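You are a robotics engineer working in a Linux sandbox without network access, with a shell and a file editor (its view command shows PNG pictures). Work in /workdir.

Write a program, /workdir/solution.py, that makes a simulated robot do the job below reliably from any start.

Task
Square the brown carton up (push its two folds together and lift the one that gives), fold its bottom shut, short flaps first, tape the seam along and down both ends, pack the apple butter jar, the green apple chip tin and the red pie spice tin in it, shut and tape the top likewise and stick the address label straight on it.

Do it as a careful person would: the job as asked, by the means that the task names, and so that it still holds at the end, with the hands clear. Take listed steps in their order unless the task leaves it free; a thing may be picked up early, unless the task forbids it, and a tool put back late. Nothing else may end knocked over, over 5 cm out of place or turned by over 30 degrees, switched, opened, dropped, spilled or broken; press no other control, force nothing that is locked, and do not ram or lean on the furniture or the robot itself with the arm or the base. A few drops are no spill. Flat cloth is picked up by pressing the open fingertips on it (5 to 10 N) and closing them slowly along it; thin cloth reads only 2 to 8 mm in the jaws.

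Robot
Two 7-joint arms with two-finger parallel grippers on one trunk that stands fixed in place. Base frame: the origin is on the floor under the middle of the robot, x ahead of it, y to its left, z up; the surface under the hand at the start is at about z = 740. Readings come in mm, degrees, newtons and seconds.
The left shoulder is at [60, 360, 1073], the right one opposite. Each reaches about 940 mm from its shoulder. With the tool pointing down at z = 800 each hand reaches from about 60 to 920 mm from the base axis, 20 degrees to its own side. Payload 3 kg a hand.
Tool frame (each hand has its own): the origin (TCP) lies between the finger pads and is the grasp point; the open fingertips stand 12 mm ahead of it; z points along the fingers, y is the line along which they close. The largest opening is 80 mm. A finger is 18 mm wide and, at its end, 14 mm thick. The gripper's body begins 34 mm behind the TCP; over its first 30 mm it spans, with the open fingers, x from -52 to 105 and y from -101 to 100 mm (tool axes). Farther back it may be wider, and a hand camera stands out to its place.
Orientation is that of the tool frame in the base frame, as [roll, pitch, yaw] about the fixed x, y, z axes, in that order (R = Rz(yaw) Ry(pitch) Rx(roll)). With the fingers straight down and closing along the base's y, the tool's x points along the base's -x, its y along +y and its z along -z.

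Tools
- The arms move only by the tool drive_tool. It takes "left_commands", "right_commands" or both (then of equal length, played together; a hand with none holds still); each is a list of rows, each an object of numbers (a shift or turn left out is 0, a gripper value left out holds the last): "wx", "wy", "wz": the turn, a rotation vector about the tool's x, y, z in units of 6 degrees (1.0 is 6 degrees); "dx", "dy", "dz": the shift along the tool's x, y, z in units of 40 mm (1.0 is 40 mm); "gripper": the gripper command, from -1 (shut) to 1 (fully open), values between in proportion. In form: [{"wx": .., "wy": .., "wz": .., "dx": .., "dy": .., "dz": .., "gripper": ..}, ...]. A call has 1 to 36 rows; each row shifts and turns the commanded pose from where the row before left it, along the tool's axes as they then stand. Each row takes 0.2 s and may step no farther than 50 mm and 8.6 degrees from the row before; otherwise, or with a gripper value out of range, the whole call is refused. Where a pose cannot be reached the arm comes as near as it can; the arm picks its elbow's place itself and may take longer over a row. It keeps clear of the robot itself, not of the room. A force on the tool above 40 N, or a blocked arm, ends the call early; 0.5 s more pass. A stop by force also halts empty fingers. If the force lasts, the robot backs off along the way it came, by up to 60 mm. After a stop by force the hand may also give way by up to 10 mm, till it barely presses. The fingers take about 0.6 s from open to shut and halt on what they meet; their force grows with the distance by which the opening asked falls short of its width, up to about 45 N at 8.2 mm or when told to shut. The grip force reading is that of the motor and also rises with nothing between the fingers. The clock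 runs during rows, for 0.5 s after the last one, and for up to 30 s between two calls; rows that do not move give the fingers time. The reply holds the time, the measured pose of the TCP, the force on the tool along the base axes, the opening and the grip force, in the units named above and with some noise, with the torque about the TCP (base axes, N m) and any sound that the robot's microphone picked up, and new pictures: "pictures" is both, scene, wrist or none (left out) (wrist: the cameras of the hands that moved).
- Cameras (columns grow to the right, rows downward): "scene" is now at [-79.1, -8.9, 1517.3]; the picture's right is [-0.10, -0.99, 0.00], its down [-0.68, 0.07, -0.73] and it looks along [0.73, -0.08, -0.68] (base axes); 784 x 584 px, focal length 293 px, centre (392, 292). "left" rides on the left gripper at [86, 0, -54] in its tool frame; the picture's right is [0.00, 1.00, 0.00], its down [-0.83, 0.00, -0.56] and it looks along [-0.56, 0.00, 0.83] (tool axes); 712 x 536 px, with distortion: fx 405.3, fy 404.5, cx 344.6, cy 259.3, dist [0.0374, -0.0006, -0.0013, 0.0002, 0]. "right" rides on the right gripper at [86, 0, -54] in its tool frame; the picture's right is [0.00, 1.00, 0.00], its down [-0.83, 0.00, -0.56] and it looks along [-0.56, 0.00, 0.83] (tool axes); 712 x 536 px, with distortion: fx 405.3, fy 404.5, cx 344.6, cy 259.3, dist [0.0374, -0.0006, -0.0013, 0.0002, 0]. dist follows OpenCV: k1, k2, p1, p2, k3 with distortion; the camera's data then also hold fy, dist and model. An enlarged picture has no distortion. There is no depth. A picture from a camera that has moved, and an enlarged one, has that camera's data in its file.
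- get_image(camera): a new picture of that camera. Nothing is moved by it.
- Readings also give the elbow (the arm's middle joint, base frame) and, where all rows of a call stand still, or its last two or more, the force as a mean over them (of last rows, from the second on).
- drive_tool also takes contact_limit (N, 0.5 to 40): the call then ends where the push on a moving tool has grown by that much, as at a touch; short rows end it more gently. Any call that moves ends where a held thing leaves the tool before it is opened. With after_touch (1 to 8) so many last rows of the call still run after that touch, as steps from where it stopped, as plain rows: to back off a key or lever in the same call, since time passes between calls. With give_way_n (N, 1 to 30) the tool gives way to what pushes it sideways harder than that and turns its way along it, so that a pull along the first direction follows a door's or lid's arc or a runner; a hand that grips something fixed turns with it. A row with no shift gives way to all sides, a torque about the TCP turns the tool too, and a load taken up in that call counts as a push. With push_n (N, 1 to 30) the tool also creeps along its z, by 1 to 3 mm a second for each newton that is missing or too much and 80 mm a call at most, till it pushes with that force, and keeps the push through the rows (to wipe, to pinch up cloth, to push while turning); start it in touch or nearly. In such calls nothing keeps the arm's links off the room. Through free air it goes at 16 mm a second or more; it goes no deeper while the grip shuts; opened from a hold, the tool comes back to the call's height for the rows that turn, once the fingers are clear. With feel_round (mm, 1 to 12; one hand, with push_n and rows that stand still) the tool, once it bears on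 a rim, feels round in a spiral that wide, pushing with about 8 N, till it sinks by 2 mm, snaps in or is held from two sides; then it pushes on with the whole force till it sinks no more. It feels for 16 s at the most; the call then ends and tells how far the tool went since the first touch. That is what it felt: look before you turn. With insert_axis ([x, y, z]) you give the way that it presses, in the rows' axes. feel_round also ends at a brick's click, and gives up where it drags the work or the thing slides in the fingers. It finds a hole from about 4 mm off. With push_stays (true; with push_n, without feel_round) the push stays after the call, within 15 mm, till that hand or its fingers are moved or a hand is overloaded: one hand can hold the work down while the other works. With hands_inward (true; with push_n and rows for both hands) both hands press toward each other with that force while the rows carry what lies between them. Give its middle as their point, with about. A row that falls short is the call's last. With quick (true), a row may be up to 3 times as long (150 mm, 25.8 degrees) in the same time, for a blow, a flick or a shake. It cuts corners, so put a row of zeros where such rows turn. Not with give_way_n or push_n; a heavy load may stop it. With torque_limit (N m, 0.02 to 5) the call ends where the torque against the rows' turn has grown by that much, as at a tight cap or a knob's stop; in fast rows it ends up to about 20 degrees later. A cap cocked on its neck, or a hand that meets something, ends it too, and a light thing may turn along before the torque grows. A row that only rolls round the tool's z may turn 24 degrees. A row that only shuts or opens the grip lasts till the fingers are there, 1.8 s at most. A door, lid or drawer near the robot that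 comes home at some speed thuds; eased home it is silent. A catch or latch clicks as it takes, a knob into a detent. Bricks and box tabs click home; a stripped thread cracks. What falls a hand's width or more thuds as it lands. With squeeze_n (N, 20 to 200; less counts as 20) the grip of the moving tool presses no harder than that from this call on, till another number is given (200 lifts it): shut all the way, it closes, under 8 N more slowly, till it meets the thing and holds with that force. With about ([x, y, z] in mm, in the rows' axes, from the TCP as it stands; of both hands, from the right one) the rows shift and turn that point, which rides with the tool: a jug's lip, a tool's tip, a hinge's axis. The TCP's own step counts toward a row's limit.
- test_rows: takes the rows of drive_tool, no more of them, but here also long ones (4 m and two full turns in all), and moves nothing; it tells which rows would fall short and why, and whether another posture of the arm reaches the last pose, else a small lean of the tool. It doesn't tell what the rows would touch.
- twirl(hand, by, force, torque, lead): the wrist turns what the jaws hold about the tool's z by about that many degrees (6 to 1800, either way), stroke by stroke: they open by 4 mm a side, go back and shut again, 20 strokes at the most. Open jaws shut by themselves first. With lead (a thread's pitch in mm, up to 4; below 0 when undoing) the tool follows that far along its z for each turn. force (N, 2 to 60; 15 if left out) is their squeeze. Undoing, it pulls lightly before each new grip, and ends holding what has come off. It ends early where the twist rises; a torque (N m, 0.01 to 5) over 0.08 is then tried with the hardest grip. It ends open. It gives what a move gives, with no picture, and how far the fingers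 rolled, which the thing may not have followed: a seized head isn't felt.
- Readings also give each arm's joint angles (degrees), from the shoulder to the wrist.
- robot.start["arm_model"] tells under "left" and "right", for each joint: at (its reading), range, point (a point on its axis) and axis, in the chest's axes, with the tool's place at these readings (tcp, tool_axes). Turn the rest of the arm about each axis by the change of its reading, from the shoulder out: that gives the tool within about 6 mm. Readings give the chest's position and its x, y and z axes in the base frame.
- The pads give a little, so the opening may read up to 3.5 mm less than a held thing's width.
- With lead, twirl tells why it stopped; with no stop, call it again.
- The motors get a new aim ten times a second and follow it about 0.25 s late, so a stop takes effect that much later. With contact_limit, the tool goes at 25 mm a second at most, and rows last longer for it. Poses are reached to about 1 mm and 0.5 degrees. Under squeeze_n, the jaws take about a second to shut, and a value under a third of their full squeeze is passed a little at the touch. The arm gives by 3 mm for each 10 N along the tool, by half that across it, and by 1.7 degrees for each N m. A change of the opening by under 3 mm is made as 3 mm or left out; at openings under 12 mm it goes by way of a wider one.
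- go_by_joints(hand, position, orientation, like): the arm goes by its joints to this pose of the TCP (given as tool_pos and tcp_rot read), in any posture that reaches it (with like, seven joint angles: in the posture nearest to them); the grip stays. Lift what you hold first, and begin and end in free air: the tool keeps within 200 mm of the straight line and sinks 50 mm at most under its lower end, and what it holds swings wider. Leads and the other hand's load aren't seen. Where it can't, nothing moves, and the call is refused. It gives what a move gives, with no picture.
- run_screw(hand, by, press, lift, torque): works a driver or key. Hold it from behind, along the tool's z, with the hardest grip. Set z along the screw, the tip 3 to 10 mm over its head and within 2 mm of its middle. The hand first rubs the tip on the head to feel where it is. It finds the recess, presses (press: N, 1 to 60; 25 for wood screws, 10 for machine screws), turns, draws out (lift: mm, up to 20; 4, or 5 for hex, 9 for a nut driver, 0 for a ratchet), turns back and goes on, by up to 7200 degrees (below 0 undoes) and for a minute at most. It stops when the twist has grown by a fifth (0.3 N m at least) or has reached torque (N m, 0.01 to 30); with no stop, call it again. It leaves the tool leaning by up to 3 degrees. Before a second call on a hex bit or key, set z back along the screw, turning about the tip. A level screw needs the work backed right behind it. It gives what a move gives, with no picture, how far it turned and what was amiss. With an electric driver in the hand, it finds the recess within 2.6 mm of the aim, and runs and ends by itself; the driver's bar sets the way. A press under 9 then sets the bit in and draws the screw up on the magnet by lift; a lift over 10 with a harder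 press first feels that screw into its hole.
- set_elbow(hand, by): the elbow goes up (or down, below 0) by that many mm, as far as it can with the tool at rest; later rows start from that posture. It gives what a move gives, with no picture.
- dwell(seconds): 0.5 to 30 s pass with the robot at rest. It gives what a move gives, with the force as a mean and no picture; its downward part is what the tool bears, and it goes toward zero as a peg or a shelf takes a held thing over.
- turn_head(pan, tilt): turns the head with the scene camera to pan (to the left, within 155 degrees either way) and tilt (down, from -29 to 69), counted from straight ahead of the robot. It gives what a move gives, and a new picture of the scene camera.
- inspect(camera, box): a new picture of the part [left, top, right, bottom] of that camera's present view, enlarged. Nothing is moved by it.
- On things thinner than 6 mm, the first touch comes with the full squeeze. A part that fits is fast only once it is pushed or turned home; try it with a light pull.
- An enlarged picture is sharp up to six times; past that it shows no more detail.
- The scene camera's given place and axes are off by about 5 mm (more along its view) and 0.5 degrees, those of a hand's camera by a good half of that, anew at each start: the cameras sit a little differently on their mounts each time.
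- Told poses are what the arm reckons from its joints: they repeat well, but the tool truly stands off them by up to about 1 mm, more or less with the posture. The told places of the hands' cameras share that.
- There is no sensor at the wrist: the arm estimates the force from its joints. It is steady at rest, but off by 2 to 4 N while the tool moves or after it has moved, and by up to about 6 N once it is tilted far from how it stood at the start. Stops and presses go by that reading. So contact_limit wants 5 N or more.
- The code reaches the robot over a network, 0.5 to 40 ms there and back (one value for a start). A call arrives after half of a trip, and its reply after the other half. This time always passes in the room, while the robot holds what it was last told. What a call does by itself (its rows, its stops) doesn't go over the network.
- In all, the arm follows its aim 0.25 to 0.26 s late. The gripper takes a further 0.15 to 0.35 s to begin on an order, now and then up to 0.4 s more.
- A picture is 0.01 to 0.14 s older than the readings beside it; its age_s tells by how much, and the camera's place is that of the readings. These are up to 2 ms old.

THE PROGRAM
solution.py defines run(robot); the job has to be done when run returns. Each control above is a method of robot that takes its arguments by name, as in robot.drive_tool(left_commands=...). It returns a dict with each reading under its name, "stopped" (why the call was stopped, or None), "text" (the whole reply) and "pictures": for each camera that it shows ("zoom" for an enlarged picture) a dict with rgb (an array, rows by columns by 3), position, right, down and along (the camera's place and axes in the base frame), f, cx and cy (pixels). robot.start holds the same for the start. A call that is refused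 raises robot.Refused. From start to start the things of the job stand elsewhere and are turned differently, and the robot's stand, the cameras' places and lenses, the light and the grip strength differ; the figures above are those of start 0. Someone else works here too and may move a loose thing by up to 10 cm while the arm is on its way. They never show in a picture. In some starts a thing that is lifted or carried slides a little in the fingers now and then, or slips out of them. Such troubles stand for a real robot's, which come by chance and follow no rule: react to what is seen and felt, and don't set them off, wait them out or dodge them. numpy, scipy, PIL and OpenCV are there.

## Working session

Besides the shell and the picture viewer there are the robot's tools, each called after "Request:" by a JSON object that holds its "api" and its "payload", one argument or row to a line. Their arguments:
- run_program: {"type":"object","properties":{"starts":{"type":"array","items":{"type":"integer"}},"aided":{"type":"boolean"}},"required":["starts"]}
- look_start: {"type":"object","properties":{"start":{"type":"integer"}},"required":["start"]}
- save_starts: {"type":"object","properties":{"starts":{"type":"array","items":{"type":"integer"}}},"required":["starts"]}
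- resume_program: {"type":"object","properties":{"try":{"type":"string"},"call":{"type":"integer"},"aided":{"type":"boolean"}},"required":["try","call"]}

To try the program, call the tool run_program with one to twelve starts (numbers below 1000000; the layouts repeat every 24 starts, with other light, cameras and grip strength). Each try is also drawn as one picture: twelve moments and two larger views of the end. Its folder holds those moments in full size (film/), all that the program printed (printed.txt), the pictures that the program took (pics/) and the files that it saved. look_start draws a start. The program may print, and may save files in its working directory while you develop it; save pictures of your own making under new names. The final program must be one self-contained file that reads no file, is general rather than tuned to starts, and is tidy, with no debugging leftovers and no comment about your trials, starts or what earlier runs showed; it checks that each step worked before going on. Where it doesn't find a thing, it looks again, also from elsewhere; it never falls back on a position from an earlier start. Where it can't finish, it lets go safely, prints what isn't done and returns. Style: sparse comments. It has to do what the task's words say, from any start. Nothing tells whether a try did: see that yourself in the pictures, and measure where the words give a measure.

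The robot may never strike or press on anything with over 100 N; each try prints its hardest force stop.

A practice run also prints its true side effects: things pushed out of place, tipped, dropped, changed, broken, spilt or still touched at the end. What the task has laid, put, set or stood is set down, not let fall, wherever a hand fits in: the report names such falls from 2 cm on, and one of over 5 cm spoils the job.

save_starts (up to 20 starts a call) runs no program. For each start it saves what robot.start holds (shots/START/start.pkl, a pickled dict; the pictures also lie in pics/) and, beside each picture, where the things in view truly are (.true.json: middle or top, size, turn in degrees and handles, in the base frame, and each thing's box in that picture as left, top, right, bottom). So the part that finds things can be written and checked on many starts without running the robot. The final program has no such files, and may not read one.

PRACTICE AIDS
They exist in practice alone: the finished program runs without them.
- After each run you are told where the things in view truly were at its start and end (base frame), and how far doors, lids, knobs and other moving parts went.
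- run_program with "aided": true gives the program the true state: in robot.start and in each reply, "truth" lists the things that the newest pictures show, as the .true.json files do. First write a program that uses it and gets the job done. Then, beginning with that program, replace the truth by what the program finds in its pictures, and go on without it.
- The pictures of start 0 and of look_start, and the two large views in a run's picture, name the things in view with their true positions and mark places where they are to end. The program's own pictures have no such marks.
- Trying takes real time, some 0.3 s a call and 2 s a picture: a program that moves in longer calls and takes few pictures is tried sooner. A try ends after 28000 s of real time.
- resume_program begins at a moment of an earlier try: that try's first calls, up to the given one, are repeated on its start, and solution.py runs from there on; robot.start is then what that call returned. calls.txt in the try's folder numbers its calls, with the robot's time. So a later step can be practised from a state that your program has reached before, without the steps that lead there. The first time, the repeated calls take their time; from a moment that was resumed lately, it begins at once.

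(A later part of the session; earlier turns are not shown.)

```bash
cd /workdir/dev; cat base.py s1.py s2.py
```

```text
import math
import numpy as np
import cv2
from scipy.spatial.transform import Rotation as Rot

X, Y, Z = np.eye(3)
HANDS = ('left', 'right')
GIVE = 0.45


def V(*a):
    return np.array(a, float)


def unit(v):
    v = np.asarray(v, float)
    return v / np.linalg.norm(v)


def rot(axis, deg):
    return Rot.from_rotvec(unit(axis) * math.radians(deg)).as_matrix()


def pose(p=(0, 0, 0), R=None):
    T = np.eye(4)
    T[:3, 3] = p
    if R is not None:
        T[:3, :3] = R
    return T


def inv(T):
    return pose(-T[:3, :3].T @ T[:3, 3], T[:3, :3].T)


def at(T, p):
    return np.asarray(p, float) @ T[:3, :3].T + T[:3, 3]


def shifted(T, d):
    return pose(T[:3, 3] + d, T[:3, :3])


def turned(T, point, axis, deg):
    R = rot(axis, deg)
    return pose(point + R @ (T[:3, 3] - point), R @ T[:3, :3])


def aim(z, x):
    """Tool axes with the fingers along z and the camera side as near to x as can be."""
    z = unit(z)
    x = unit(x - np.dot(x, z) * z)
    return np.column_stack([x, np.cross(z, x), z])


def gap(A, B):
    return (np.linalg.norm(A[:3, 3] - B[:3, 3]),
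            math.degrees(Rot.from_matrix(A[:3, :3].T @ B[:3, :3]).magnitude()))


def between(A, B, t):
    w = Rot.from_matrix(A[:3, :3].T @ B[:3, :3]).as_rotvec()
    return pose(A[:3, 3] + t * (B[:3, 3] - A[:3, 3]), A[:3, :3] @ Rot.from_rotvec(w * t).as_matrix())


def jaw(mm):
    return float(np.clip(mm / 40 - 1, -1, 1))


class Arms:
    def __init__(self, robot):
        self.robot = robot
        self.last = robot.start
        self.aimed = {h: self.pose(h) for h in HANDS}

    def pose(self, h):
        return pose(self.last[h + '_tool_pos'], Rot.from_euler('xyz', self.last[h + '_tcp_rot'], degrees=True).as_matrix())

    def force(self, h):
        return V(*self.last[h + '_force'])

    def opening(self, h):
        return self.last[h + '_opening']

    def joints(self, h):
        return V(*self.last[h + '_joint angles'])

    def call(self, name, **kw):
        self.last = getattr(self.robot, name)(**kw)
        return self.last

    def move(self, left=None, right=None, step=40, turn=8, grip=None, wait=0, **kw):
        """Takes one or both hands through lists of poses, together."""
        ways = {h: [w] if isinstance(w, np.ndarray) else list(w) for h, w in zip(HANDS, (left, right)) if w is not None}
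        grip = grip or {}
        for h in grip:
            ways.setdefault(h, [])
        legs = max(len(w) for w in ways.values())
        now = {h: self.aimed[h] for h in ways}
        rows = {h: [] for h in ways}
        for i in range(legs):
            goal = {h: w[i] if i < len(w) else now[h] for h, w in ways.items()}
            n = max(max(d / step, a / turn) for d, a in (gap(now[h], goal[h]) for h in ways))
            n = max(1, math.ceil(n - 1e-6))
            for h in ways:
                prev = now[h]
                for k in range(1, n + 1):
                    nxt = between(now[h], goal[h], k / n)
                    D = inv(prev) @ nxt
                    w = Rot.from_matrix(D[:3, :3]).as_rotvec(degrees=True) / 6
                    rows[h].append(dict(zip(('dx', 'dy', 'dz', 'wx', 'wy', 'wz'), map(float, [*D[:3, 3] / 40, *w]))))
                    prev = nxt
                now[h] = goal[h]
        for h in ways:
            rows[h] += [{'dx': 0.0} for _ in range(max(wait, 0 if legs else 1))]
            if h in grip:
                rows[h][0]['gripper'] = jaw(grip[h])
        total = len(next(iter(rows.values())))
        for i in range(0, total, 36):
            r = self.call('drive_tool', **{h + '_commands': rows[h][i:i + 36] for h in ways}, **kw)
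            short = 'out of reach' in r['text']
            if r['stopped'] or short:
                break
        for h in ways:
            self.aimed[h] = self.pose(h) if r['stopped'] or short else now[h]
            if 'push_n' in kw and not r['stopped']:
                along = now[h][:3, 2]
                depth = (self.pose(h)[:3, 3] - now[h][:3, 3]) @ along + GIVE * kw['push_n']
                self.aimed[h] = shifted(now[h], depth * along)
        return r

    def sync(self, *hands):
        for h in hands or HANDS:
            self.aimed[h] = self.pose(h)

    def go(self, h, way, grip=None, **kw):
        return self.move(**{h: way}, grip=None if grip is None else {h: grip}, **kw)

TABLE = 740
def sin(d): return math.sin(math.radians(d))
def cos(d): return math.cos(math.radians(d))
def head(az): return V(cos(az), sin(az), 0)
def flat(p, z=TABLE): return V(p[0], p[1], z)
def down(az): return aim(-Z, head(az))
HOME = {'left': pose(V(450, 450, 1050), down(180)), 'right': pose(V(450, -450, 1050), down(180))}

def park(A, p, height, q):
    z = TABLE + height - 18
    T, U = pose(flat(p, z), down(180)), pose(flat(q, z + 1), down(180))
    A.go('left', [shifted(T, 120 * Z), shifted(T, 40 * Z)], grip=80)
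    A.go('left', T, step=15)
    A.move(grip={'left': 0}, wait=2)
    A.go('left', [shifted(T, 100 * Z), shifted(U, 100 * Z), shifted(U, 15 * Z)], step=30)
    A.go('left', U, step=5)
    A.move(grip={'left': 80}, wait=1)
    A.go('left', shifted(U, 120 * Z))

def drag(A, m, yaw, m2, yaw2):
    T = pose(flat(m, 751 + 12), down(yaw - 90))
    A.go('left', [shifted(T, 120 * Z), shifted(T, 10 * Z)], grip=80)
    A.go('left', shifted(T, -6 * Z), step=4)
    A.move(left=[], wait=4, push_n=12); st(A, 'pressed', ['left'])
    A.aimed['left'] = A.pose('left'); z = A.aimed['left'][2, 3]
    A.go('left', [A.aimed['left']] * 3 + [pose(flat(m2, z), down(yaw2 - 90))], step=12, turn=4, push_n=12); st(A, 'dragged', ['left'])
    mean_force(A, 'after', ['left'])
    A.aimed['left'] = A.pose('left')
    A.go('left', shifted(A.aimed['left'], 120 * Z), wait=2); A.sync('left')

def square(A, c, e):
    f = np.cross(Z, e)
    G = 36
    def ltip(u, z, tilt=0):
        R = aim(rot(f, -tilt) @ -Z, -e)
        return pose(c + u * e + z * Z - R @ V(-9, 0, 12), R)
    def rtip(u, z, tilt=20, side=-1):
        R = aim(rot(f, tilt) @ -Z, -f)
        return pose(c + u * e + z * Z - R @ V(0, side * G / 2, 12), R)
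    def where(h, tip):
        p = at(A.pose(h), tip) - c
        return p @ e, p[2]
    A.move(ltip(-114, 130), rtip(254, 130), grip={'left': 45, 'right': G})
    A.move(ltip(-114, 15), rtip(254, 20), step=30)
    A.move(ltip(-114, 1.5), rtip(254, 6), step=6, wait=2)
    f0 = (A.force('left') - A.force('right')) @ -e / 2
    s = 12
    for _ in range(8):
        A.move(ltip(-114 + s, 1.5), rtip(254 - s, 6), step=3, wait=2)
        F = (A.force('left') - A.force('right')) @ -e / 2 - f0
        if F > 30: break
        s += min(8, (33 - F) * .42)
    ul, ur = where('left', V(-9, 0, 12))[0], where('right', V(0, -G / 2, 12))[0]
    give = ((-114 + s) - ul + ur - (254 - s)) / 2
    def pair(w, pre, tau=0, tl=0):
        L = ltip(ul + 140 * (1 - cos(w)) - 4 * sin(w) + 200 * (1 - cos(tau)) + pre, 1.5 + 200 * sin(tau), tl)
        R = rtip(ur - pre, max(6, 140 * sin(w) - 1))
        return L, R
    def follow(legs, **kw):
        P = [pair(*l) for l in legs]
        A.move([p[0] for p in P], [p[1] for p in P], **kw)
    follow([(6, give), (10, give), (14, give * .8), (20, give * .45)], step=5)
    follow([(30, 4), (40, 2), (48, 1), (54, 1, 2, 14), (62, 1, 4, 27), (72, 0, 7, 38), (80, 0, 7, 40), (88, 0, 7, 40)], step=7, turn=4); st(A, 'open'); angles(A)
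    A.move(right=[A.aimed['right']] * 4 + [shifted(A.aimed['right'], -15 * e)], step=4, push_n=17, push_stays=True)
    L = A.aimed['left']
    A.move(left=[shifted(L, -15 * e), shifted(L, -45 * e + 20 * Z)], step=8)
    A.move(left=[shifted(L, -110 * e + 130 * Z), HOME['left']])
    A.move(right=shifted(A.aimed['right'], -25 * e), step=5, push_n=14); st(A, 'pushed', ['right']); angles(A)
    u, z = where('right', V(0, G / 2, 12))
    u0 = u - 140 * cos(104)
    def top(p, z0, tilt): return rtip(u0 + 140 * cos(p), 140 * sin(p) + z0, tilt, 1)
    A.move(right=[top(p, z0, t) for p, z0, t in ((110, 5, 14), (117, 4, 8), (125, 4, 4), (133, 4, 4))], step=7)
    A.move(right=[], wait=8, push_n=9, push_stays=True); st(A, 'stop', ['right']); angles(A)
    A.call('dwell', seconds=15)
    u, z = where('right', V(0, G / 2, 12)); print(u, z)
    u0, z0 = u - 140 * cos(135), z - 140 * sin(135)
    A.move(right=[top(p, z0 - 2, 4) for p in (128, 120, 112, 105, 97, 90)] + [top(90, z0 + 12, 4)], step=7); angles(A)
    A.move(right=[top(90, z0 + 90, 4), HOME['right']], wait=2); A.sync()

def stand_up(A, c, e, to, az):
    f = np.cross(Z, e)
    hinge = c - 51 * f + 145 * Z
    R = aim(cos(20) * f - sin(20) * Z, -e)
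    T = pose(hinge - 47 * R[:, 2], R)
    A.go('left', [shifted(T, -70 * R[:, 2] + 70 * Z), shifted(T, -55 * R[:, 2])], grip=78)
    A.go('left', T, step=15)
    A.move(grip={'left': 0}, wait=3); st(A, 'pinched', ['left']); angles(A)
    U = pose(flat(to + 72 * head(az), TABLE + 219), down(az + 90))
    mid = pose(flat(c, TABLE + 290), down(90))
    A.go('left', [shifted(T, 50 * Z), between(shifted(T, 130 * Z), mid, .5), mid, shifted(U, 60 * Z)], step=25, turn=6); st(A, 'hang', ['left']); angles(A)
    zoom(A, U[:3, 3] - 100 * Z, 110, 'q0')
    A.go('left', U, step=8, wait=2); st(A, 'down', ['left']); angles(A)

def touching(R, point, n, half=14):
    """Pose with axes R whose fingertips touch, at point, a face with the outward normal n."""
    s = np.clip(R.T @ -n / .2, -1, 1)
    return pose(point - R @ V(9 * s[0], half * s[1], 12), R)

def true_box(A, up=1):
    t = angles(A); c = t['brown carton']
    phi = (SEEN.get('brown carton left wall') or SEEN.get('brown carton right wall'))['now']
    return flat(V(*c['centre']) + 72 * head(c['yaw'] + up * phi)), c['yaw']

def fold_short(A, h, c, az, H, most=108):
    s = 1 if h == 'left' else -1
    inward, side = s * head(az), s * head(az + 90)
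    hinge = flat(c, H - 4) - 102 * inward + 27 * side
    def edge(th, dz):
        lean = 0 if h == 'left' else np.interp(th, [0, 20, 65], [20, 20, 0])
        R = aim(-cos(lean) * Z - sin(lean) * side, side)
        return pose(hinge + (70 * sin(th) - 4) * inward + (70 * cos(th) + 1.75 * sin(th) + dz) * Z - R @ V(9, 0, 12) + 9 * side, R)
    A.go(h, [edge(0, 80), edge(0, 10)], grip=0)
    A.go(h, edge(0, -3), step=7, wait=1)
    def arc(a0, a1, n): return [edge(x, -np.interp(x, [0, 30], [3, 1])) for x in np.linspace(a0, a1, n)]
    A.go(h, arc(5, 30, 6), step=6); st(A, '30', [h]); angles(A)
    A.go(h, arc(40, most, 8), step=10, wait=3); st(A, 'folded', [h]); angles(A)
    A.go(h, [edge(x, 2) for x in np.linspace(most, 50, 5)] + [edge(50, 15)], step=14)
    A.go(h, [edge(50, 110), HOME[h]])

def long_pose(c, az, H, s, th, dz):
    i = -s * head(az + 90)
    tilt = np.interp(th, [0, 50], [28, 42])
    R = aim(sin(tilt) * i - cos(tilt) * Z, -i)
    d, n = sin(th) * i + cos(th) * Z, -cos(th) * i + sin(th) * Z
    edge = flat(c, H) - 72 * i + 70 * d + 1.75 * n
    sunk = 9 * max(0, sin(th + tilt - 90))
    return pose(edge + sunk * n + dz * Z - 12 * R[:, 2], R)

def fold_long(A, c, az, H, th0=-4):
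    b = head(az + 90)
    def hold(z): return pose(flat(c, H - 4 + z + 12) + 33 * b, down(az + 90))
    def arc(s, a0, a1, n): return [long_pose(c, az, H, s, x, -np.interp(x, [0, 30], [3, 1])) for x in np.linspace(a0, a1, n)]
    R0 = long_pose(c, az, H, -1, th0, 10)
    A.move([hold(150), hold(55)], [shifted(R0, 80 * Z - 60 * b), shifted(R0, 10 * Z)], grip={'left': 80, 'right': 0})
    A.go('left', hold(1), step=8, wait=1); st(A, 'holding short'); angles(A)
    A.go('right', arc(-1, th0, th0, 1), step=7, wait=2); st(A, 'r0')
    A.go('right', arc(-1, th0 + 5, 35, 8), step=7); st(A, 'r30'); t = angles(A)
    
    A.go('left', [hold(30), shifted(hold(90), 4 * b), shifted(hold(170), 60 * b), HOME['left']], step=30); angles(A)
    A.go('right', arc(-1, 45, 91, 6), step=9, wait=3); st(A, 'r90'); angles(A)
    A.go('right', [long_pose(c, az, H, -1, x, 3) for x in np.linspace(90, 35, 5)] + [shifted(long_pose(c, az, H, -1, 35, 60), -40 * b), HOME['right']], step=25)
    c, az = true_box(A, 1 if H > 900 else -1); az = az if H > 900 else az - 180
    L0 = long_pose(c, az, H, 1, th0, 10)
    A.go('left', [shifted(L0, 80 * Z), L0], grip=0)
    A.go('left', arc(1, th0, th0, 1), step=7, wait=1)
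    A.go('left', arc(1, th0 + 5, 30, 7) + arc(1, 40, 91, 6), step=9, wait=3); st(A, 'l90'); angles(A)
    A.go('left', [long_pose(c, az, H, 1, x, 3) for x in np.linspace(90, 35, 5)] + [long_pose(c, az, H, 1, 35, 40)], step=14)

def hold_flaps(A, c, az, H, a=-75):
    def hold(z): return pose(flat(c, H + 2 + z + 12) + a * head(az), down(az + 180))
    A.go('left', [hold(110), hold(60)], grip=70)
    A.go('left', hold(0), step=8, wait=2); st(A, 'flat', ['left']); angles(A)
    A.go('left', hold(-3), step=8, wait=2); st(A, 'flat', ['left']); angles(A)

def gun_frame(t):
    return pose(V(*t['centre']), rot(Z, t['yaw']))

GRIP = pose(V(-40, -17, 0), aim(-Z, -X))
def take_gun(A, G):
    T = G @ GRIP
    A.go('right', [shifted(T, 130 * Z), shifted(T, 50 * Z)], grip=50)
    A.go('right', T, step=12, wait=1); st(A, 'at gun', ['right'])
    A.move(grip={'right': 0}, wait=3); st(A, 'gripped', ['right'])
    A.go('right', shifted(T, 120 * Z), step=15, wait=2); st(A, 'lifted', ['right'])
```

```bash
cd /workdir/dev; cat s3.py s4.py r.py r_full.py dbg.py; cat ../tools.py; cat ../aik.py | head -80
```

```text
ROLLER = V(141.5, -50.5, -1)
def gun_at(c, az, a, z, lean):
    s = head(az)
    u, v = -cos(lean) * Z - sin(lean) * s, cos(lean) * s - sin(lean) * Z
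    R = np.column_stack([u, v, np.cross(u, v)])
    return pose(flat(c, z) + a * s - R @ ROLLER, R)

def tip(A, c, az, size, grip, roll, shift):
    """Turns the carton a quarter over, its top going away. grip: (along, up) from the middle of its foot."""
    s, b = head(az), head(az + 90)
    ahead, up = size / 2 - grip[0], grip[1]
    def hands(legs, off):
        return [[pose(flat(c, TABLE + z) + (grip[0] + shift * t) * s + side * (85.5 + off) * b, rot(b, phi + roll) @ aim(-side * b, Z))
                 for phi, z, t in legs] for side in (1, -1)]
    way = [(phi, up * cos(phi) + ahead * sin(phi) + 14, phi / 90) for phi in range(0, 91, 10)]
    A.move(*hands([(0, max(up + 60, 200), 0)], 50), grip={'left': 44, 'right': 44})
    A.move(*hands([(0, up, 0)], 12), step=25)
    A.move(*hands([(0, up, 0)], -4), step=5, wait=2); st(A, 'squeezed'); angles(A)
    A.move(*hands(way, -4), step=15, turn=6); st(A, 'over'); angles(A); zoom(A, flat(c, 900), 110, f'q{size:.0f}')
    A.move(*hands([(90, ahead - 1, 1)], -4), step=4, wait=1); st(A, 'down'); angles(A)
    A.move(*hands([(90, ahead - 1, 1)], 10), step=5)
    A.move(*hands([(90, ahead + 40, 1)], 25))

def flip(A, c, az):
    s = head(az)
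    tip(A, c, az, 207.5, (-45, 135), -45, 95)
    # now on its end: taped face 40 beyond the grip
    face = 50 + 39.75
    tip(A, c + (face - 87) * s, az, 174, (87 - 86, 125), -80, -(face - 86) + 21.25)
    A.move(*[[shifted(A.aimed[h], 130 * Z), HOME[h]] for h in HANDS])

def spread(A, c, az, H=844):
    def arc(s, th, r=48, off=0, up=0):
        i = -s * head(az + 90)
        d, n = sin(th) * i + cos(th) * Z, cos(th) * i - sin(th) * Z
        R = aim(sin(20) * i - cos(20) * Z, -i)
        return touching(R, flat(c, H + up) - 72 * i + r * d + (1.75 + off) * n, n, 0)
    A.move(*[[arc(s, 0, 48, -30, 120), arc(s, 0, 48, 16, 50)] for s in (1, -1)], grip={'left': 60, 'right': 60})
    A.move(*[[arc(s, 0, 48, 16)] + [arc(s, x) for x in np.linspace(-10, -100, 7)] for s in (1, -1)], step=10, wait=2); st(A, 'spread'); angles(A)
    A.move(*[[arc(s, -70, 48), arc(s, -45, 48, 5), arc(s, -45, 48, 5, 100), HOME[h]] for h, s in zip(HANDS, (1, -1))], step=30); angles(A)

def pack(A, name, height, c, az, a, tilt):
    s = head(az)
    def hand(q, z): return pose(flat(q, z), aim(-cos(tilt) * Z - sin(tilt) * s, -s))
    turn = 0 if tilt < 20 else 75
    for _ in range(3):
        p = V(*SEEN[name]['centre'])
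        T = turned(hand(p, TABLE + height), p, Z, turn)
        A.go('left', [shifted(T, 130 * Z), shifted(T, 30 * Z)], grip=80, wait=1)
        angles(A, 'left'); q = V(*SEEN[name]['centre'])
        if np.linalg.norm(q - p) > 3:
            print('moved', p, q); A.go('left', shifted(T, 130 * Z)); continue
        A.go('left', T, step=15)
        A.move(grip={'left': 0}, wait=2)
        if A.opening('left') > 30: break
        A.go('left', shifted(T, 130 * Z), grip=80); angles(A, 'left')
    z = 851 - 37 * cos(tilt) + 22 * abs(sin(tilt))
    U = hand(c + a * s, z)
    A.go('left', shifted(T, 200 * Z), step=25, wait=3); st(A, 'lifted', ['left']); w = A.opening('left')
    A.go('left', [shifted(U, 180 * Z), shifted(U, 60 * Z)], step=25)
    A.go('left', shifted(U, -5 * Z), step=8, wait=2); st(A, f'in want {z:.0f}', ['left']); t = angles(A, 'left'); print(t.get(name))
    A.move(grip={'left': w + 12}, wait=2)
    A.go('left', shifted(U, 180 * Z), step=25); print(angles(A, 'left').get(name))

def erect(A, c, az, H, start, most):
    def arc(s, th, off=0, up=0):
        i = -s * head(az + 90)
        d, n = sin(th) * i + cos(th) * Z, -cos(th) * i + sin(th) * Z
        R = aim(sin(22) * i - cos(22) * Z, -i)
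        return pose(flat(c, H + up) - (72 + off) * i + 52 * d + 1.75 * n - R @ V(-9, 0, 12), R)
    A.move(*[[arc(s, start, 35, 100), arc(s, start, 35)] for s in (1, -1)], grip={'left': 60, 'right': 60}, step=30)
    for m in most:
        A.move(*[[arc(s, x) for x in np.linspace(start, m, 6)] for s in (1, -1)], step=12, wait=2); st(A, 'erect'); angles(A)
        A.move(*[[arc(s, m - 45)] for s in (1, -1)], step=15, wait=2); angles(A)
        start = m - 45
    A.move(*[[arc(s, start, 20, 100), HOME[h]] for h, s in zip(HANDS, (1, -1))], step=30); angles(A)

GR = pose(V(-40, -17, 4), aim(V(sin(17), 0, -cos(17)), -X))
def slide_gun(A, G, d):
    T = G @ pose(V(-45, -17, 13), aim(-Z, -X))
    A.go('right', [shifted(T, 130 * Z), shifted(T, 40 * Z)], grip=50)
    A.go('right', T, step=12, wait=1); st(A, 'at gun', ['right'])
    A.move(grip={'right': 0}, wait=1)
    A.go('right', [shifted(T, 1.5 * Z), shifted(T, d + 1.5 * Z), shifted(T, d)], step=12, wait=1); st(A, 'slid', ['right'])
    A.move(grip={'right': 50}, wait=1)
    A.go('right', shifted(T, d + 40 * Z))
    return shifted(G, d)

def take_gun(A, G):
    T = G @ GR
    A.go('right', shifted(T, 40 * Z), grip=50)
    A.go('right', T, step=12, wait=2); st(A, 'at gun', ['right']); print(A.last['right_torque'], angles(A, 'right').get('red tape gun'))
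    A.move(grip={'right': 0}, wait=2); st(A, 'gripped', ['right'])
    A.go('right', shifted(T, 120 * Z), step=15, wait=2); st(A, 'lifted', ['right'])
    t = angles(A, 'right').get('red tape gun') or angles(A).get('red tape gun'); print(t, (A.pose('right') @ inv(GR))[:3, 3])
    return T

def tape(A, c, az, H):
    top = H + 1.75
    s, b = head(az), head(az + 90)
    def P(a, z, l=15): return gun_at(c, az, a, z, l) @ GR
    A.go('right', [shifted(A.aimed['right'], 200 * Z), P(150, top + 65)], step=30, turn=6)
    A.go('right', P(135, top - 55), step=20, wait=2); st(A, 'beside', ['right']); t = angles(A).get('red tape gun'); print(t, (A.pose('right') @ inv(GR))[:3, 3])
    A.go('right', P(111, top - 55), step=5, wait=2); st(A, 'wall')
    A.go('right', [P(111, top - 20)] + [P(103.75 + 8 * cos(x), top + 10 * sin(x)) for x in (0, 30, 60, 90)], step=6)
    A.go('right', P(20, top + 10), step=8, wait=1); st(A, 'top')
    L = A.aimed['left']
    R = aim(-sin(45) * b - cos(45) * Z, b)
    def side(z): return touching(R, flat(c, top + z) + 48 * b + 10 * s, Z, 0)
    A.go('left', shifted(L, 25 * Z), step=8)
    A.go('left', [shifted(L, 40 * Z + 60 * b - 20 * s), shifted(L, 60 * Z + 160 * b - 20 * s), shifted(side(60), 110 * b), side(25)], grip=60)
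    A.go('left', side(-4), step=8, wait=2); st(A, 'side hold'); print(A.last['left_elbow'])
    A.go('right', P(-100, top + 10), step=10)
    A.go('right', [P(-103.75 - 9 * sin(x), top + 10 * cos(x), 15 - x * 73 / 90) for x in np.linspace(0, 90, 7)], step=12, turn=5); st(A, 'corner')
    A.go('right', P(-112.5, top - 73, -58), step=8, wait=1); st(A, 'down'); print(A.last['right_joint angles'])
    A.go('right', P(-113.5, top - 73, -35), turn=3, wait=2); st(A, 'cut')
    A.go('right', [P(-135, top - 68, -35), P(-135, top + 40, -15)], step=15, turn=4); st(A, 'off')
    L = A.aimed['left']
    A.go('left', [shifted(L, 30 * Z), shifted(L, 80 * Z + 80 * b), HOME['left']])
    A.go('right', P(-60, top + 90, 5), step=30, turn=6)

def put_gun(A, T):
    A.go('right', [shifted(T, 300 * Z), shifted(T, 20 * Z)], step=30, turn=6)
    A.go('right', shifted(T, 1 * Z), step=5, wait=2); st(A, 'down', ['right'])
    A.move(grip={'right': 50}, wait=1)
    A.go('right', [shifted(T, 100 * Z), HOME['right']])

def joints_to(A, h, T, like):
    A.call('go_by_joints', hand=h, position=list(map(float, T[:3, 3])), orientation=list(map(float, Rot.from_matrix(T[:3, :3]).as_euler('xyz', degrees=True))), like=like); A.sync(h)
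    A.go(h, T)

def pinch_pose(p, az, pitch):
    s = head(az)
    R = aim(cos(pitch) * s - sin(pitch) * Z, -head(az + 90))
    return pose(p - 12 * R[:, 2], R)
def run(robot):
    A = Arms(robot)
    A.scene = robot.get_image(camera='scene')['pictures']['scene']
    c, az, top = V(610, 94, 740), -18, 846
    s, b = head(az), head(az + 90)
    m = flat(c, top) - 29 * b
    F = m + 57 * s
    def P(x, z, pitch=40): return pinch_pose(F + x * s + z * Z, az, pitch)
    A.go('left', [shifted(A.aimed['left'], 100 * Z), shifted(A.aimed['left'], V(0, 200, 100)), look_pose(m + 270 * b + 90 * Z, m + 20 * Z, -Z)])
    def shot(n):
        st(A, n, ['right']); r = robot.inspect(camera='left', box=[186, 130, 526, 385]); save(n + '.png', r['pictures']['zoom']['rgb'][::-1, ::-1])
        t = truth(r); print({k: t.get('address label', {}).get(k) for k in ('centre', 'yaw', 'tilt', 'foot_top_z')}, t.get('brown carton', {}).get('centre'))
    A.go('right', [shifted(A.aimed['right'], 50 * Z), P(-57, 120), P(-57, 85)], step=25, wait=3); shot('q0'); print(A.joints('right'), m)
    A.go('right', [P(-57, 76), P(-68, 66)], step=4, wait=1); shot('q1')
    A.go('right', [P(-80, 47)], step=5, wait=1); shot('q2')
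    A.go('right', [P(-89, 27), P(-93, 17)], step=5, wait=1); shot('q3')
    A.move(grip={'right': 24}, wait=3); shot('q4')
    A.go('right', [P(-105, 19)], step=3, wait=1); shot('q5')
    A.go('right', [P(-125, 22)], step=3, wait=1); shot('q6')
    A.go('right', [P(-140, 60)], step=10, wait=3); shot('q7')
def run(robot):
    A = Arms(robot)
    A.move(HOME['left'], HOME['right'])
    A.scene = robot.get_image(camera='scene')['pictures']['scene']
    t = angles(A)
    park(A, t['red pie spice tin']['centre'], 55, V(800, 510, 0))
    park(A, t['apple butter jar']['centre'], 66, V(700, 560, 0))
    c = V(*t['brown carton']['centre']); yaw = t['brown carton']['yaw']
    drag(A, c + 70 * head(yaw), yaw, V(610, -180 + 135 + 170, 0), -90)
    A.move(HOME['left'])
    t = angles(A)['brown carton']
    square(A, flat(t['centre']), head(t['yaw']))
    angles(A)
    zoom(A, V(610, 50, 800), 90, 'q2')

np.set_printoptions(precision=1, suppress=True, linewidth=200)
def st(A, tag='', hands=HANDS):
    r = A.last
    s = f"[{r['time_s']:.1f}] {tag}"
    for h in hands:
        s += f" |{h[0]} p" + ','.join(f'{v:.1f}' for v in r[h+'_tool_pos']) + ' F' + ','.join(f'{v:.1f}' for v in r[h+'_force']) + f" o{r[h+'_opening']:.0f} g{r[h+'_grasp_force']:.0f}"
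    if r['stopped']: s += f" STOP {r['stopped']}"
    extra = [l for l in r['text'].split('\n') if not l.startswith(('time_s','left_','right_','left joints','right joints','chest','head','stops so far','stopped in','hardest'))]
    print(s, *[x[:150] for x in extra])
def truth(r):
    return {t['name']: t for t in r.get('truth', [])}
def look_pose(campos, target, up):
    """tool pose whose camera sits at campos and looks at target; up = picture up"""
    a = unit(target - campos); d = -unit(up - np.dot(up, a) * a); r = np.cross(d, a)
    C = np.column_stack([r, d, a])
    Ct = np.column_stack([[0, 1, 0], unit([-.828, 0, -.561]), unit([-.561, 0, .828])])
    R = C @ Ct.T
    return pose(campos - R @ V(86, 0, -54), R)
def save(name, img):
    cv2.imwrite(name, np.ascontiguousarray(img[..., ::-1]))
def proj(p, P):
    d = np.array(P, float) - p['position']; z = d @ p['along']
    return p['cx'] + p['f'] * (d @ p['right']) / z, p['cy'] + p['f'] * (d @ p['down']) / z
def zoom(A, P, s, name=None, cam='scene'):
    p = A.scene if cam == 'scene' else A.robot.get_image(camera=cam)['pictures'][cam]
    u, v = proj(p, P)
    z = A.robot.inspect(camera=cam, box=[u - s, v - s * .745, u + s, v + s * .745])
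    if name: save(name + '.png', z['pictures']['zoom']['rgb'])
    return z
SEEN = {}
def angles(A, pic='scene'):
    r = A.robot.get_image(camera=pic)
    t = truth(r); SEEN.update(t)
    s = ' '.join(f"{n[13:].replace(' flap','').replace('bottom','B').replace('top','T')}={v['now']}" for n, v in sorted(t.items()) if 'now' in v and (abs(v['now']) > 0.9) and 'back wall' not in n and not (abs(v['now'] - 90) < .5 and 'top' not in n))
    c = t.get('brown carton')
    print('    ', s, c and (c['centre'], c['yaw'], c['tilt']))
    return t
def mean_force(A, tag='', hands=HANDS):
    A.call('dwell', seconds=.5); st(A, tag, hands)

_move = Arms.move
def _logged(self, *a, **k):
    r = _move(self, *a, **k)
    if r['stopped'] and 'contact_limit' not in k: st(self); raise SystemExit('stopped')
    elif 'short' in r['text'] or 'reach' in r['text']: print('   !! text:', [l for l in r['text'].split('\n') if 'short' in l or 'reach' in l][0][:200])
    return r
Arms.move = _logged

def peek(A, h, campos, target, name, up=Z):
    A.go(h, look_pose(campos, target, up), wait=2)
    p = A.robot.get_image(camera=h)['pictures'][h]; save(name + '.png', p['rgb']); return p

LIKE = {'left': [-1, -25, -12, 147, -6, 58, -8], 'right': [-4, -25, -9, 147, -5, 57, -9]}
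def home(A, h):
    A.call('go_by_joints', hand=h, position=list(HOME[h][:3, 3]), orientation=[180, 0, 180], like=LIKE[h]); A.sync(h)
import json, numpy as np, cv2, glob, os
def load(path):
    j=json.load(open(path[:-4]+'.json'))
    for k in ('position','right','down','along','dist'):
        if k in j: j[k]=np.array(j[k],float)
    j['rgb']=cv2.imread(path)[...,::-1].copy()
    return j
def project(p,P):
    d=np.asarray(P,float)-p['position']; z=d@p['along']; x=d@p['right']/z; y=d@p['down']/z
    if 'dist' in p:
        k1,k2,p1,p2,k3=p['dist']; r2=x*x+y*y; s=1+k1*r2+k2*r2*r2+k3*r2**3
        x,y=x*s+2*p1*x*y+p2*(r2+2*x*x), y*s+p1*(r2+2*y*y)+2*p2*x*y
    return np.stack([p['cx']+p['f']*x,p['cy']+p.get('fy',p['f'])*y],-1)
def ray(p,uv):
    uv=np.asarray(uv,float)
    x=(uv[...,0]-p['cx'])/p['f']; y=(uv[...,1]-p['cy'])/p.get('fy',p['f'])
    if 'dist' in p:
        k1,k2,p1,p2,k3=p['dist']; x0,y0=x,y
        for _ in range(6):
            r2=x*x+y*y; s=1+k1*r2+k2*r2*r2+k3*r2**3
            x,y=(x0-2*p1*x*y-p2*(r2+2*x*x))/s,(y0-p1*(r2+2*y*y)-2*p2*x*y)/s
    return x[...,None]*p['right']+y[...,None]*p['down']+p['along']
def onz(p,uv,z):
    d=ray(p,uv); return p['position']+d*((z-p['position'][2])/d[...,2])[...,None]
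def tri(obs):
    A=np.zeros((3,3)); b=np.zeros(3)
    for p,uv in obs:
        d=ray(p,uv); d/=np.linalg.norm(d); M=np.eye(3)-np.outer(d,d); A+=M; b+=M@p['position']
    P=np.linalg.solve(A,b)
    return P,[np.linalg.norm(project(p,P)-uv) for p,uv in obs]
def ortho(p,O,u,v,ur,vr,s,grid=10):
    U,Vv=np.meshgrid(np.arange(ur[0],ur[1],1/s),np.arange(vr[1],vr[0],-1/s))
    P=np.asarray(O,float)+U[...,None]*np.asarray(u)+Vv[...,None]*np.asarray(v)
    m=project(p,P).astype(np.float32)
    im=cv2.remap(p['rgb'],m[...,0],m[...,1],cv2.INTER_CUBIC).copy()
    if grid:
        o=im.copy()
        for a in range(int(np.ceil(ur[0]/grid))*grid,ur[1],grid):
            x=int((a-ur[0])*s); cv2.line(o,(x,0),(x,im.shape[0]),(0,255,255),1)
            if a%(2*grid)==0: cv2.putText(im,str(a),(x+1,10),0,.35,(255,255,0)); cv2.putText(o,str(a),(x+1,10),0,.35,(255,255,0))
        for a in range(int(np.ceil(vr[0]/grid))*grid,vr[1],grid):
            y=int((vr[1]-a)*s); cv2.line(o,(0,y),(im.shape[1],y),(0,255,255),1)
            if a%(2*grid)==0: cv2.putText(im,str(a),(1,y-1),0,.35,(255,255,0)); cv2.putText(o,str(a),(1,y-1),0,.35,(255,255,0))
        im=cv2.addWeighted(im,.78,o,.22,0)
    return im
def save(n,im): cv2.imwrite(n,np.ascontiguousarray(im[...,::-1]))
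import sys; sys.path.insert(0,'/workdir')
from kin import *
exec(open('/workdir/dev/s1.py').read()); exec(open('/workdir/dev/s3.py').read())
LO=V(-164,-99,-164,6,-164,-33,-209); HI=V(164,99,164,174,164,179,119)
SH={'left':V(60,360,1073),'right':V(60,-360,1073)}
def dot(a,b): return (a*b).sum(-1)
def nrm(a): return a/np.linalg.norm(a,axis=-1,keepdims=True)
def sols(h,T,step=3):
    """all postures (n,7), elbows, over joint 7"""
    q7=np.arange(-209,119.1,step); t=np.radians(q7)[:,None]
    x,y,z=T[:3,:3].T
    x6=np.cos(t)*-x+np.sin(t)*y*SG
    p6=T[:3,3]-210.4*z-88*x6
    z6=np.cross(x6,z)*1.0
    v=SH[h]-p6; L=np.linalg.norm(v,axis=1)
    a,b=math.hypot(316,82.5),math.hypot(384,82.5)
    with np.errstate(invalid='ignore'):
        A246=np.arccos((a*a+b*b-L*L)/(2*a*b)); A462=np.arccos((b*b+L*L-a*a)/(2*b*L))
        q4=-(A246+math.atan2(316,82.5)+math.atan2(384,82.5)-2*np.pi)
        ang=A462+math.atan2(82.5,384)
        u=v/L[:,None]; cz,cx=dot(u,z[None]),dot(u,x6); r=np.hypot(cz,cx); ph=np.arctan2(cx,cz)
        d=np.arccos(-np.cos(ang)/r)
    out=[]
    for sg in (1,-1):
        q6=(ph+sg*d+np.pi/2)%(2*np.pi)-np.pi/2
        z5=np.cos(q6)[:,None]*z+np.sin(q6)[:,None]*x6
        n=nrm(v-dot(v,z5)[:,None]*z5)
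        p4=p6-384*z5+82.5*n
        z3=np.cos(q4)[:,None]*z5-np.sin(q4)[:,None]*n
        x3=np.sin(q4)[:,None]*z5+np.cos(q4)[:,None]*n
        ax4=np.cross(z3,x3)
        ax6=np.cross(z5[:,:]*0+z,x6)
        q5=np.arctan2(dot(np.cross(ax4,-ax6),z5),dot(ax4,-ax6))
        for s2 in (1,-1):
            q2=s2*np.arccos(np.clip(z3[:,2],-1,1)); q1=np.arctan2(s2*z3[:,1],s2*z3[:,0])
            ax2=np.stack([-np.sin(q1),np.cos(q1),0*q1],1)
            q3=np.arctan2(dot(np.cross(ax2,ax4),z3),dot(ax2,ax4))
            out.append(np.c_[np.degrees(np.c_[q1,q2,q3,q4,q5,q6]),q7,p4,p6])
    o=np.vstack(out); o=o[np.isfinite(o).all(1)]
    m=np.minimum(o[:,:7]-LO,HI-o[:,:7]); m[:,3]=np.minimum(m[:,3]*2,o[:,3]-35)
    m=m.min(1)
    return o[m>0],m[m>0]
SG=1
def dense(Ts,mm=25,deg=6):
    out=[Ts[0]]; idx=[0]
    for A,B in zip(Ts,Ts[1:]):
        d,a=gap(A,B); n=int(max(d/mm,a/deg))+1
        out+=[between(A,B,k/n) for k in range(1,n+1)]; idx.append(len(out)-1)
    return out,idx
def best(h,Ts,jump=14,minz=900,step=2):
    D,idx=dense(Ts); prev=None; back=[]
    for i,T in enumerate(D):
        o,m=sols(h,T,step); k=o[:,9]>minz; o,m=o[k],m[k]
        if not len(o): return -1,i,None
        if prev is None: val=m; b=None
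        else:
            d=np.abs(o[:,None,:7]-prev[None,:,:7]).max(2)
            c=np.where(d<jump,pv[None]-d*1e-3,-1); b=c.argmax(1); val=np.minimum(c.max(1),m+1e-3*0)
            if val.max()<=0: return -1,i,None
        back.append((o,b)); prev,pv=o,val
    j=pv.argmax(); path=[]
    for o,b in back[::-1]:
        path.append(o[j]); j=b[j] if b is not None else 0
    path=np.array(path[::-1])
    return pv.max(),len(D),path[idx]
if __name__=='__main__':
    np.set_printoptions(precision=0,suppress=True,linewidth=200)
    for SG in (1,-1):
      for q in ([20,30,-20,100,40,60,30],[-50,-30,60,130,-100,-20,-100]):
        T,P,_=K['right'].fk(V(*q)); o,m=sols('right',T,1); k=np.abs(o[:,6]-q[6])<.5; print(SG,q,P[3]); print(o[k])
```

Request:
{"api": "run_program", "payload": {
  "starts": [0,1,2,3,4,5,6,7,8,9,10,11],
  "aided": true
}}

```text
start 0: the program ran to its end; ended at 28 s after 20 calls; force stops 0; side effects: none; picture: runs/040_start0/film.png
truly, at the start (base frame, mm): brown carton middle [646.0, -33.0, 742.0], turned -85.0 degrees; apple butter jar middle [726.0, 272.0, 773.0], turned 1.0 degrees; brown carton inside top [601.0, -38.0, 813.0], turned -85.0 degrees; green apple chip tin middle [732.0, 158.0, 775.0], turned -71.0 degrees; red pie spice tin middle [810.0, 46.0, 767.0], turned 113.0 degrees; address label middle [626.0, -371.0, 815.0], turned -71.0 degrees; brown carton back bottom flap middle [573.0, -181.0, 751.0], turned to 0.0 degrees (shut 90.0, open 0.0); label feeder middle [650.0, -362.0, 777.0], turned -71.0 degrees; brown carton back wall middle [659.0, -173.0, 751.0], turned to 178.0 degrees (shut 90.0, open 0.0); brown carton left bottom flap middle [561.0, -11.0, 748.0], turned to 0.0 degrees (shut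 90.0, open 0.0); brown carton left wall middle [643.0, -3.0, 748.0], turned to 2.0 degrees (shut 90.0, open 0.0); brown carton front bottom flap middle [560.0, -42.0, 742.0], turned to 0.0 degrees (shut 90.0, open 0.0); brown carton back top flap middle [745.0, -164.0, 751.0], turned to 0.0 degrees (shut 90.0, open 0.0); brown carton left top flap middle [725.0, 5.0, 748.0], turned to 0.0 degrees (shut 90.0, open 0.0); brown carton front top flap middle [731.0, -25.0, 742.0], turned to 0.0 degrees (shut 90.0, open 0.0)
truly, at the end (base frame, mm): brown carton middle [646.0, -33.0, 742.0], turned -85.0 degrees; apple butter jar middle [726.0, 272.0, 773.0], turned 1.0 degrees; brown carton inside top [601.0, -38.0, 813.0], turned -85.0 degrees; green apple chip tin middle [732.0, 158.0, 775.0], turned -71.0 degrees; red pie spice tin middle [810.0, 46.0, 767.0], turned 113.0 degrees; address label middle [626.0, -371.0, 815.0], turned -71.0 degrees; label feeder middle [650.0, -362.0, 777.0], turned -71.0 degrees; brown carton left top flap middle [725.0, 5.0, 748.0], turned to 0.0 degrees (shut 90.0, open 0.0); brown carton left wall middle [643.0, -3.0, 748.0], turned to 2.0 degrees (shut 90.0, open 0.0); brown carton front top flap middle [731.0, -25.0, 742.0], turned to 0.0 degrees (shut 90.0, open 0.0); brown carton right bottom flap middle [580.0, -210.0, 744.0], turned to -0.0 degrees (shut 90.0, open 0.0); brown carton left bottom flap middle [561.0, -11.0, 748.0], turned to 0.0 degrees (shut 90.0, open 0.0); brown carton back bottom flap middle [573.0, -181.0, 751.0], turned to 0.0 degrees (shut 90.0, open 0.0); brown carton right wall middle [662.0, -203.0, 744.0], turned to 2.0 degrees (shut 90.0, open 0.0); brown carton front bottom flap middle [560.0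, -42.0, 742.0], turned to 0.0 degrees (shut 90.0, open 0.0); brown carton back wall middle [659.0, -173.0, 751.0], turned to 178.0 degrees (shut 90.0, open 0.0)
truly, parts that move: brown carton back bottom flap turns from 90 (shut) to 0 (open) degrees: 0 at the start, 0 to 0 on the way, 0 at the end; brown carton back wall turns from 90 (shut) to 0 (open) degrees: 178 at the start, 178 to 178 on the way, 178 at the end; brown carton left bottom flap turns from 90 (shut) to 0 (open) degrees: 0 at the start, 0 to 0 on the way, 0 at the end; brown carton left wall turns from 90 (shut) to 0 (open) degrees: 2 at the start, 2 to 2 on the way, 2 at the end; brown carton front bottom flap turns from 90 (shut) to 0 (open) degrees: 0 at the start, 0 to 0 on the way, 0 at the end; brown carton back top flap turns from 90 (shut) to 0 (open) degrees: 0 at the start, 0 to 0 on the way, 0 at the end; brown carton left top flap turns from 90 (shut) to 0 (open) degrees: 0 at the start, 0 to 0 on the way, 0 at the end; brown carton front top flap turns from 90 (shut) to 0 (open) degrees: 0 at the start, 0 to 0 on the way, 0 at the end
[ -0.9 -25.  -11.6 147.   -5.7  57.7  -8.4] [ -3.4 -24.7  -9.2 147.   -4.5  57.4  -9.3]
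488 504 [ 711.09850229 -506.02687771   -6.81198101] [ 606.73413778 -356.58238502   19.81569808] [array([704.9711437 , 277.88882404]), array([784.00710982,  54.60572322]), array([710.830102  , 165.06943541])]

start 1: the program ran to its end; ended at 31 s after 21 calls; force stops 0; side effects: none; picture: runs/040_start1/film.png
truly, at the start (base frame, mm): brown carton middle [730.0, -40.0, 742.0], turned -90.0 degrees; apple butter jar middle [653.0, 194.0, 773.0], turned -56.0 degrees; brown carton inside top [685.0, -40.0, 813.0], turned -90.0 degrees; green apple chip tin middle [687.0, 276.0, 775.0], turned 80.0 degrees; red pie spice tin middle [719.0, 100.0, 767.0], turned -21.0 degrees; address label middle [650.0, -390.0, 815.0], turned -90.0 degrees; brown carton back bottom flap middle [644.0, -180.0, 751.0], turned to 0.0 degrees (shut 90.0, open 0.0); brown carton right bottom flap middle [648.0, -210.0, 744.0], turned to -0.0 degrees (shut 90.0, open 0.0); label feeder middle [676.0, -390.0, 777.0], turned -90.0 degrees; brown carton left bottom flap middle [648.0, -10.0, 748.0], turned to 0.0 degrees (shut 90.0, open 0.0); brown carton back wall middle [730.0, -180.0, 751.0], turned to 178.0 degrees (shut 90.0, open 0.0); brown carton left wall middle [730.0, -10.0, 748.0], turned to 2.0 degrees (shut 90.0, open 0.0); brown carton front bottom flap middle [644.0, -40.0, 742.0], turned to 0.0 degrees (shut 90.0, open 0.0)
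truly, at the end (base frame, mm): brown carton middle [730.0, -40.0, 742.0], turned -90.0 degrees; apple butter jar middle [653.0, 194.0, 773.0], turned -56.0 degrees; brown carton inside top [685.0, -40.0, 813.0], turned -90.0 degrees; green apple chip tin middle [687.0, 276.0, 775.0], turned 80.0 degrees; red pie spice tin middle [719.0, 100.0, 767.0], turned -21.0 degrees; address label middle [650.0, -390.0, 815.0], turned -90.0 degrees; label feeder middle [676.0, -390.0, 777.0], turned -90.0 degrees; brown carton right bottom flap middle [648.0, -210.0, 744.0], turned to -0.0 degrees (shut 90.0, open 0.0); red tape gun middle [779.0, -526.0, 769.0], turned 10.0 degrees; brown carton back bottom flap middle [644.0, -180.0, 751.0], turned to 0.0 degrees (shut 90.0, open 0.0); brown carton right wall middle [730.0, -210.0, 744.0], turned to 2.0 degrees (shut 90.0, open 0.0); brown carton back wall middle [730.0, -180.0, 751.0], turned to 178.0 degrees (shut 90.0, open 0.0); brown carton left bottom flap middle [648.0, -10.0, 748.0], turned to 0.0 degrees (shut 90.0, open 0.0); brown carton left wall middle [730.0, -10.0, 748.0], turned to 2.0 degrees (shut 90.0, open 0.0); brown carton right top flap middle [812.0, -210.0, 744.0], turned to -0.0 degrees (shut 90.0, open 0.0); brown carton back top flap middle [816.0, -180.0, 751.0], turned to 0.0 degrees (shut 90.0, open 0.0)
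truly, parts that move: brown carton back bottom flap turns from 90 (shut) to 0 (open) degrees: 0 at the start, 0 to 0 on the way, 0 at the end; brown carton right bottom flap turns from 90 (shut) to 0 (open) degrees: -0 at the start, -0 to -0 on the way, -0 at the end; brown carton left bottom flap turns from 90 (shut) to 0 (open) degrees: 0 at the start, 0 to 0 on the way, 0 at the end; brown carton back wall turns from 90 (shut) to 0 (open) degrees: 178 at the start, 178 to 178 on the way, 178 at the end; brown carton left wall turns from 90 (shut) to 0 (open) degrees: 2 at the start, 2 to 2 on the way, 2 at the end; brown carton front bottom flap turns from 90 (shut) to 0 (open) degrees: 0 at the start, 0 to 0 on the way, 0 at the end; brown carton back top flap turns from 90 (shut) to 0 (open) degrees: 0 at the start, 0 to 0 on the way, 0 at the end; brown carton left top flap turns from 90 (shut) to 0 (open) degrees: 0 at the start, 0 to 0 on the way, 0 at the end
[ -2.8 -24.8  -9.8 147.1  -4.8  57.4  -9.2] [ -4.4 -24.6  -8.1 147.   -4.2  57.5  -9.6]
556 500 [ 776.53739478 -520.48503324   10.66136329] [ 6.47459173e+02 -3.87643875e+02 -8.19766572e-02] [array([652.20188078, 195.61752626]), array([715.88730776, 101.30945566]), array([686.97062973, 277.61330035])]

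start 2: the program ran to its end; ended at 31 s after 21 calls; force stops 0; side effects: none; picture: runs/040_start2/film.png
truly, at the start (base frame, mm): brown carton middle [658.0, 51.0, 742.0], turned -65.0 degrees; apple butter jar middle [588.0, 221.0, 773.0], turned -140.0 degrees; brown carton inside top [618.0, 32.0, 813.0], turned -65.0 degrees; green apple chip tin middle [638.0, 328.0, 775.0], turned 119.0 degrees; red pie spice tin middle [732.0, 236.0, 767.0], turned 157.0 degrees; address label middle [673.0, -275.0, 815.0], turned -77.0 degrees; brown carton back bottom flap middle [638.0, -113.0, 751.0], turned to 0.0 degrees (shut 90.0, open 0.0); label feeder middle [698.0, -269.0, 777.0], turned -77.0 degrees; brown carton back wall middle [716.0, -77.0, 751.0], turned to 178.0 degrees (shut 90.0, open 0.0); brown carton front bottom flap middle [580.0, 15.0, 742.0], turned to 0.0 degrees (shut 90.0, open 0.0); brown carton left bottom flap middle [571.0, 44.0, 748.0], turned to 0.0 degrees (shut 90.0, open 0.0); brown carton back top flap middle [795.0, -41.0, 751.0], turned to 0.0 degrees (shut 90.0, open 0.0); brown carton left wall middle [646.0, 78.0, 748.0], turned to 2.0 degrees (shut 90.0, open 0.0); brown carton left top flap middle [721.0, 112.0, 748.0], turned to 0.0 degrees (shut 90.0, open 0.0); brown carton front top flap middle [737.0, 87.0, 742.0], turned to 0.0 degrees (shut 90.0, open 0.0); leaflet middle [993.0, -105.0, 873.0], turned -94.0 degrees
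truly, at the end (base frame, mm): brown carton middle [658.0, 51.0, 742.0], turned -65.0 degrees; apple butter jar middle [588.0, 221.0, 773.0], turned -140.0 degrees; brown carton inside top [618.0, 32.0, 813.0], turned -65.0 degrees; green apple chip tin middle [638.0, 328.0, 775.0], turned 119.0 degrees; red pie spice tin middle [732.0, 236.0, 767.0], turned 157.0 degrees; address label middle [673.0, -275.0, 815.0], turned -77.0 degrees; label feeder middle [698.0, -269.0, 777.0], turned -77.0 degrees; brown carton right bottom flap middle [654.0, -138.0, 744.0], turned to -0.0 degrees (shut 90.0, open 0.0); brown carton back bottom flap middle [638.0, -113.0, 751.0], turned to 0.0 degrees (shut 90.0, open 0.0); brown carton right wall middle [729.0, -104.0, 744.0], turned to 2.0 degrees (shut 90.0, open 0.0); red tape gun middle [783.0, -415.0, 769.0], turned -2.0 degrees; brown carton left top flap middle [721.0, 112.0, 748.0], turned to 0.0 degrees (shut 90.0, open 0.0); brown carton back wall middle [716.0, -77.0, 751.0], turned to 178.0 degrees (shut 90.0, open 0.0); brown carton left wall middle [646.0, 78.0, 748.0], turned to 2.0 degrees (shut 90.0, open 0.0); brown carton front top flap middle [737.0, 87.0, 742.0], turned to 0.0 degrees (shut 90.0, open 0.0); brown carton right top flap middle [804.0, -70.0, 744.0], turned to -0.0 degrees (shut 90.0, open 0.0)
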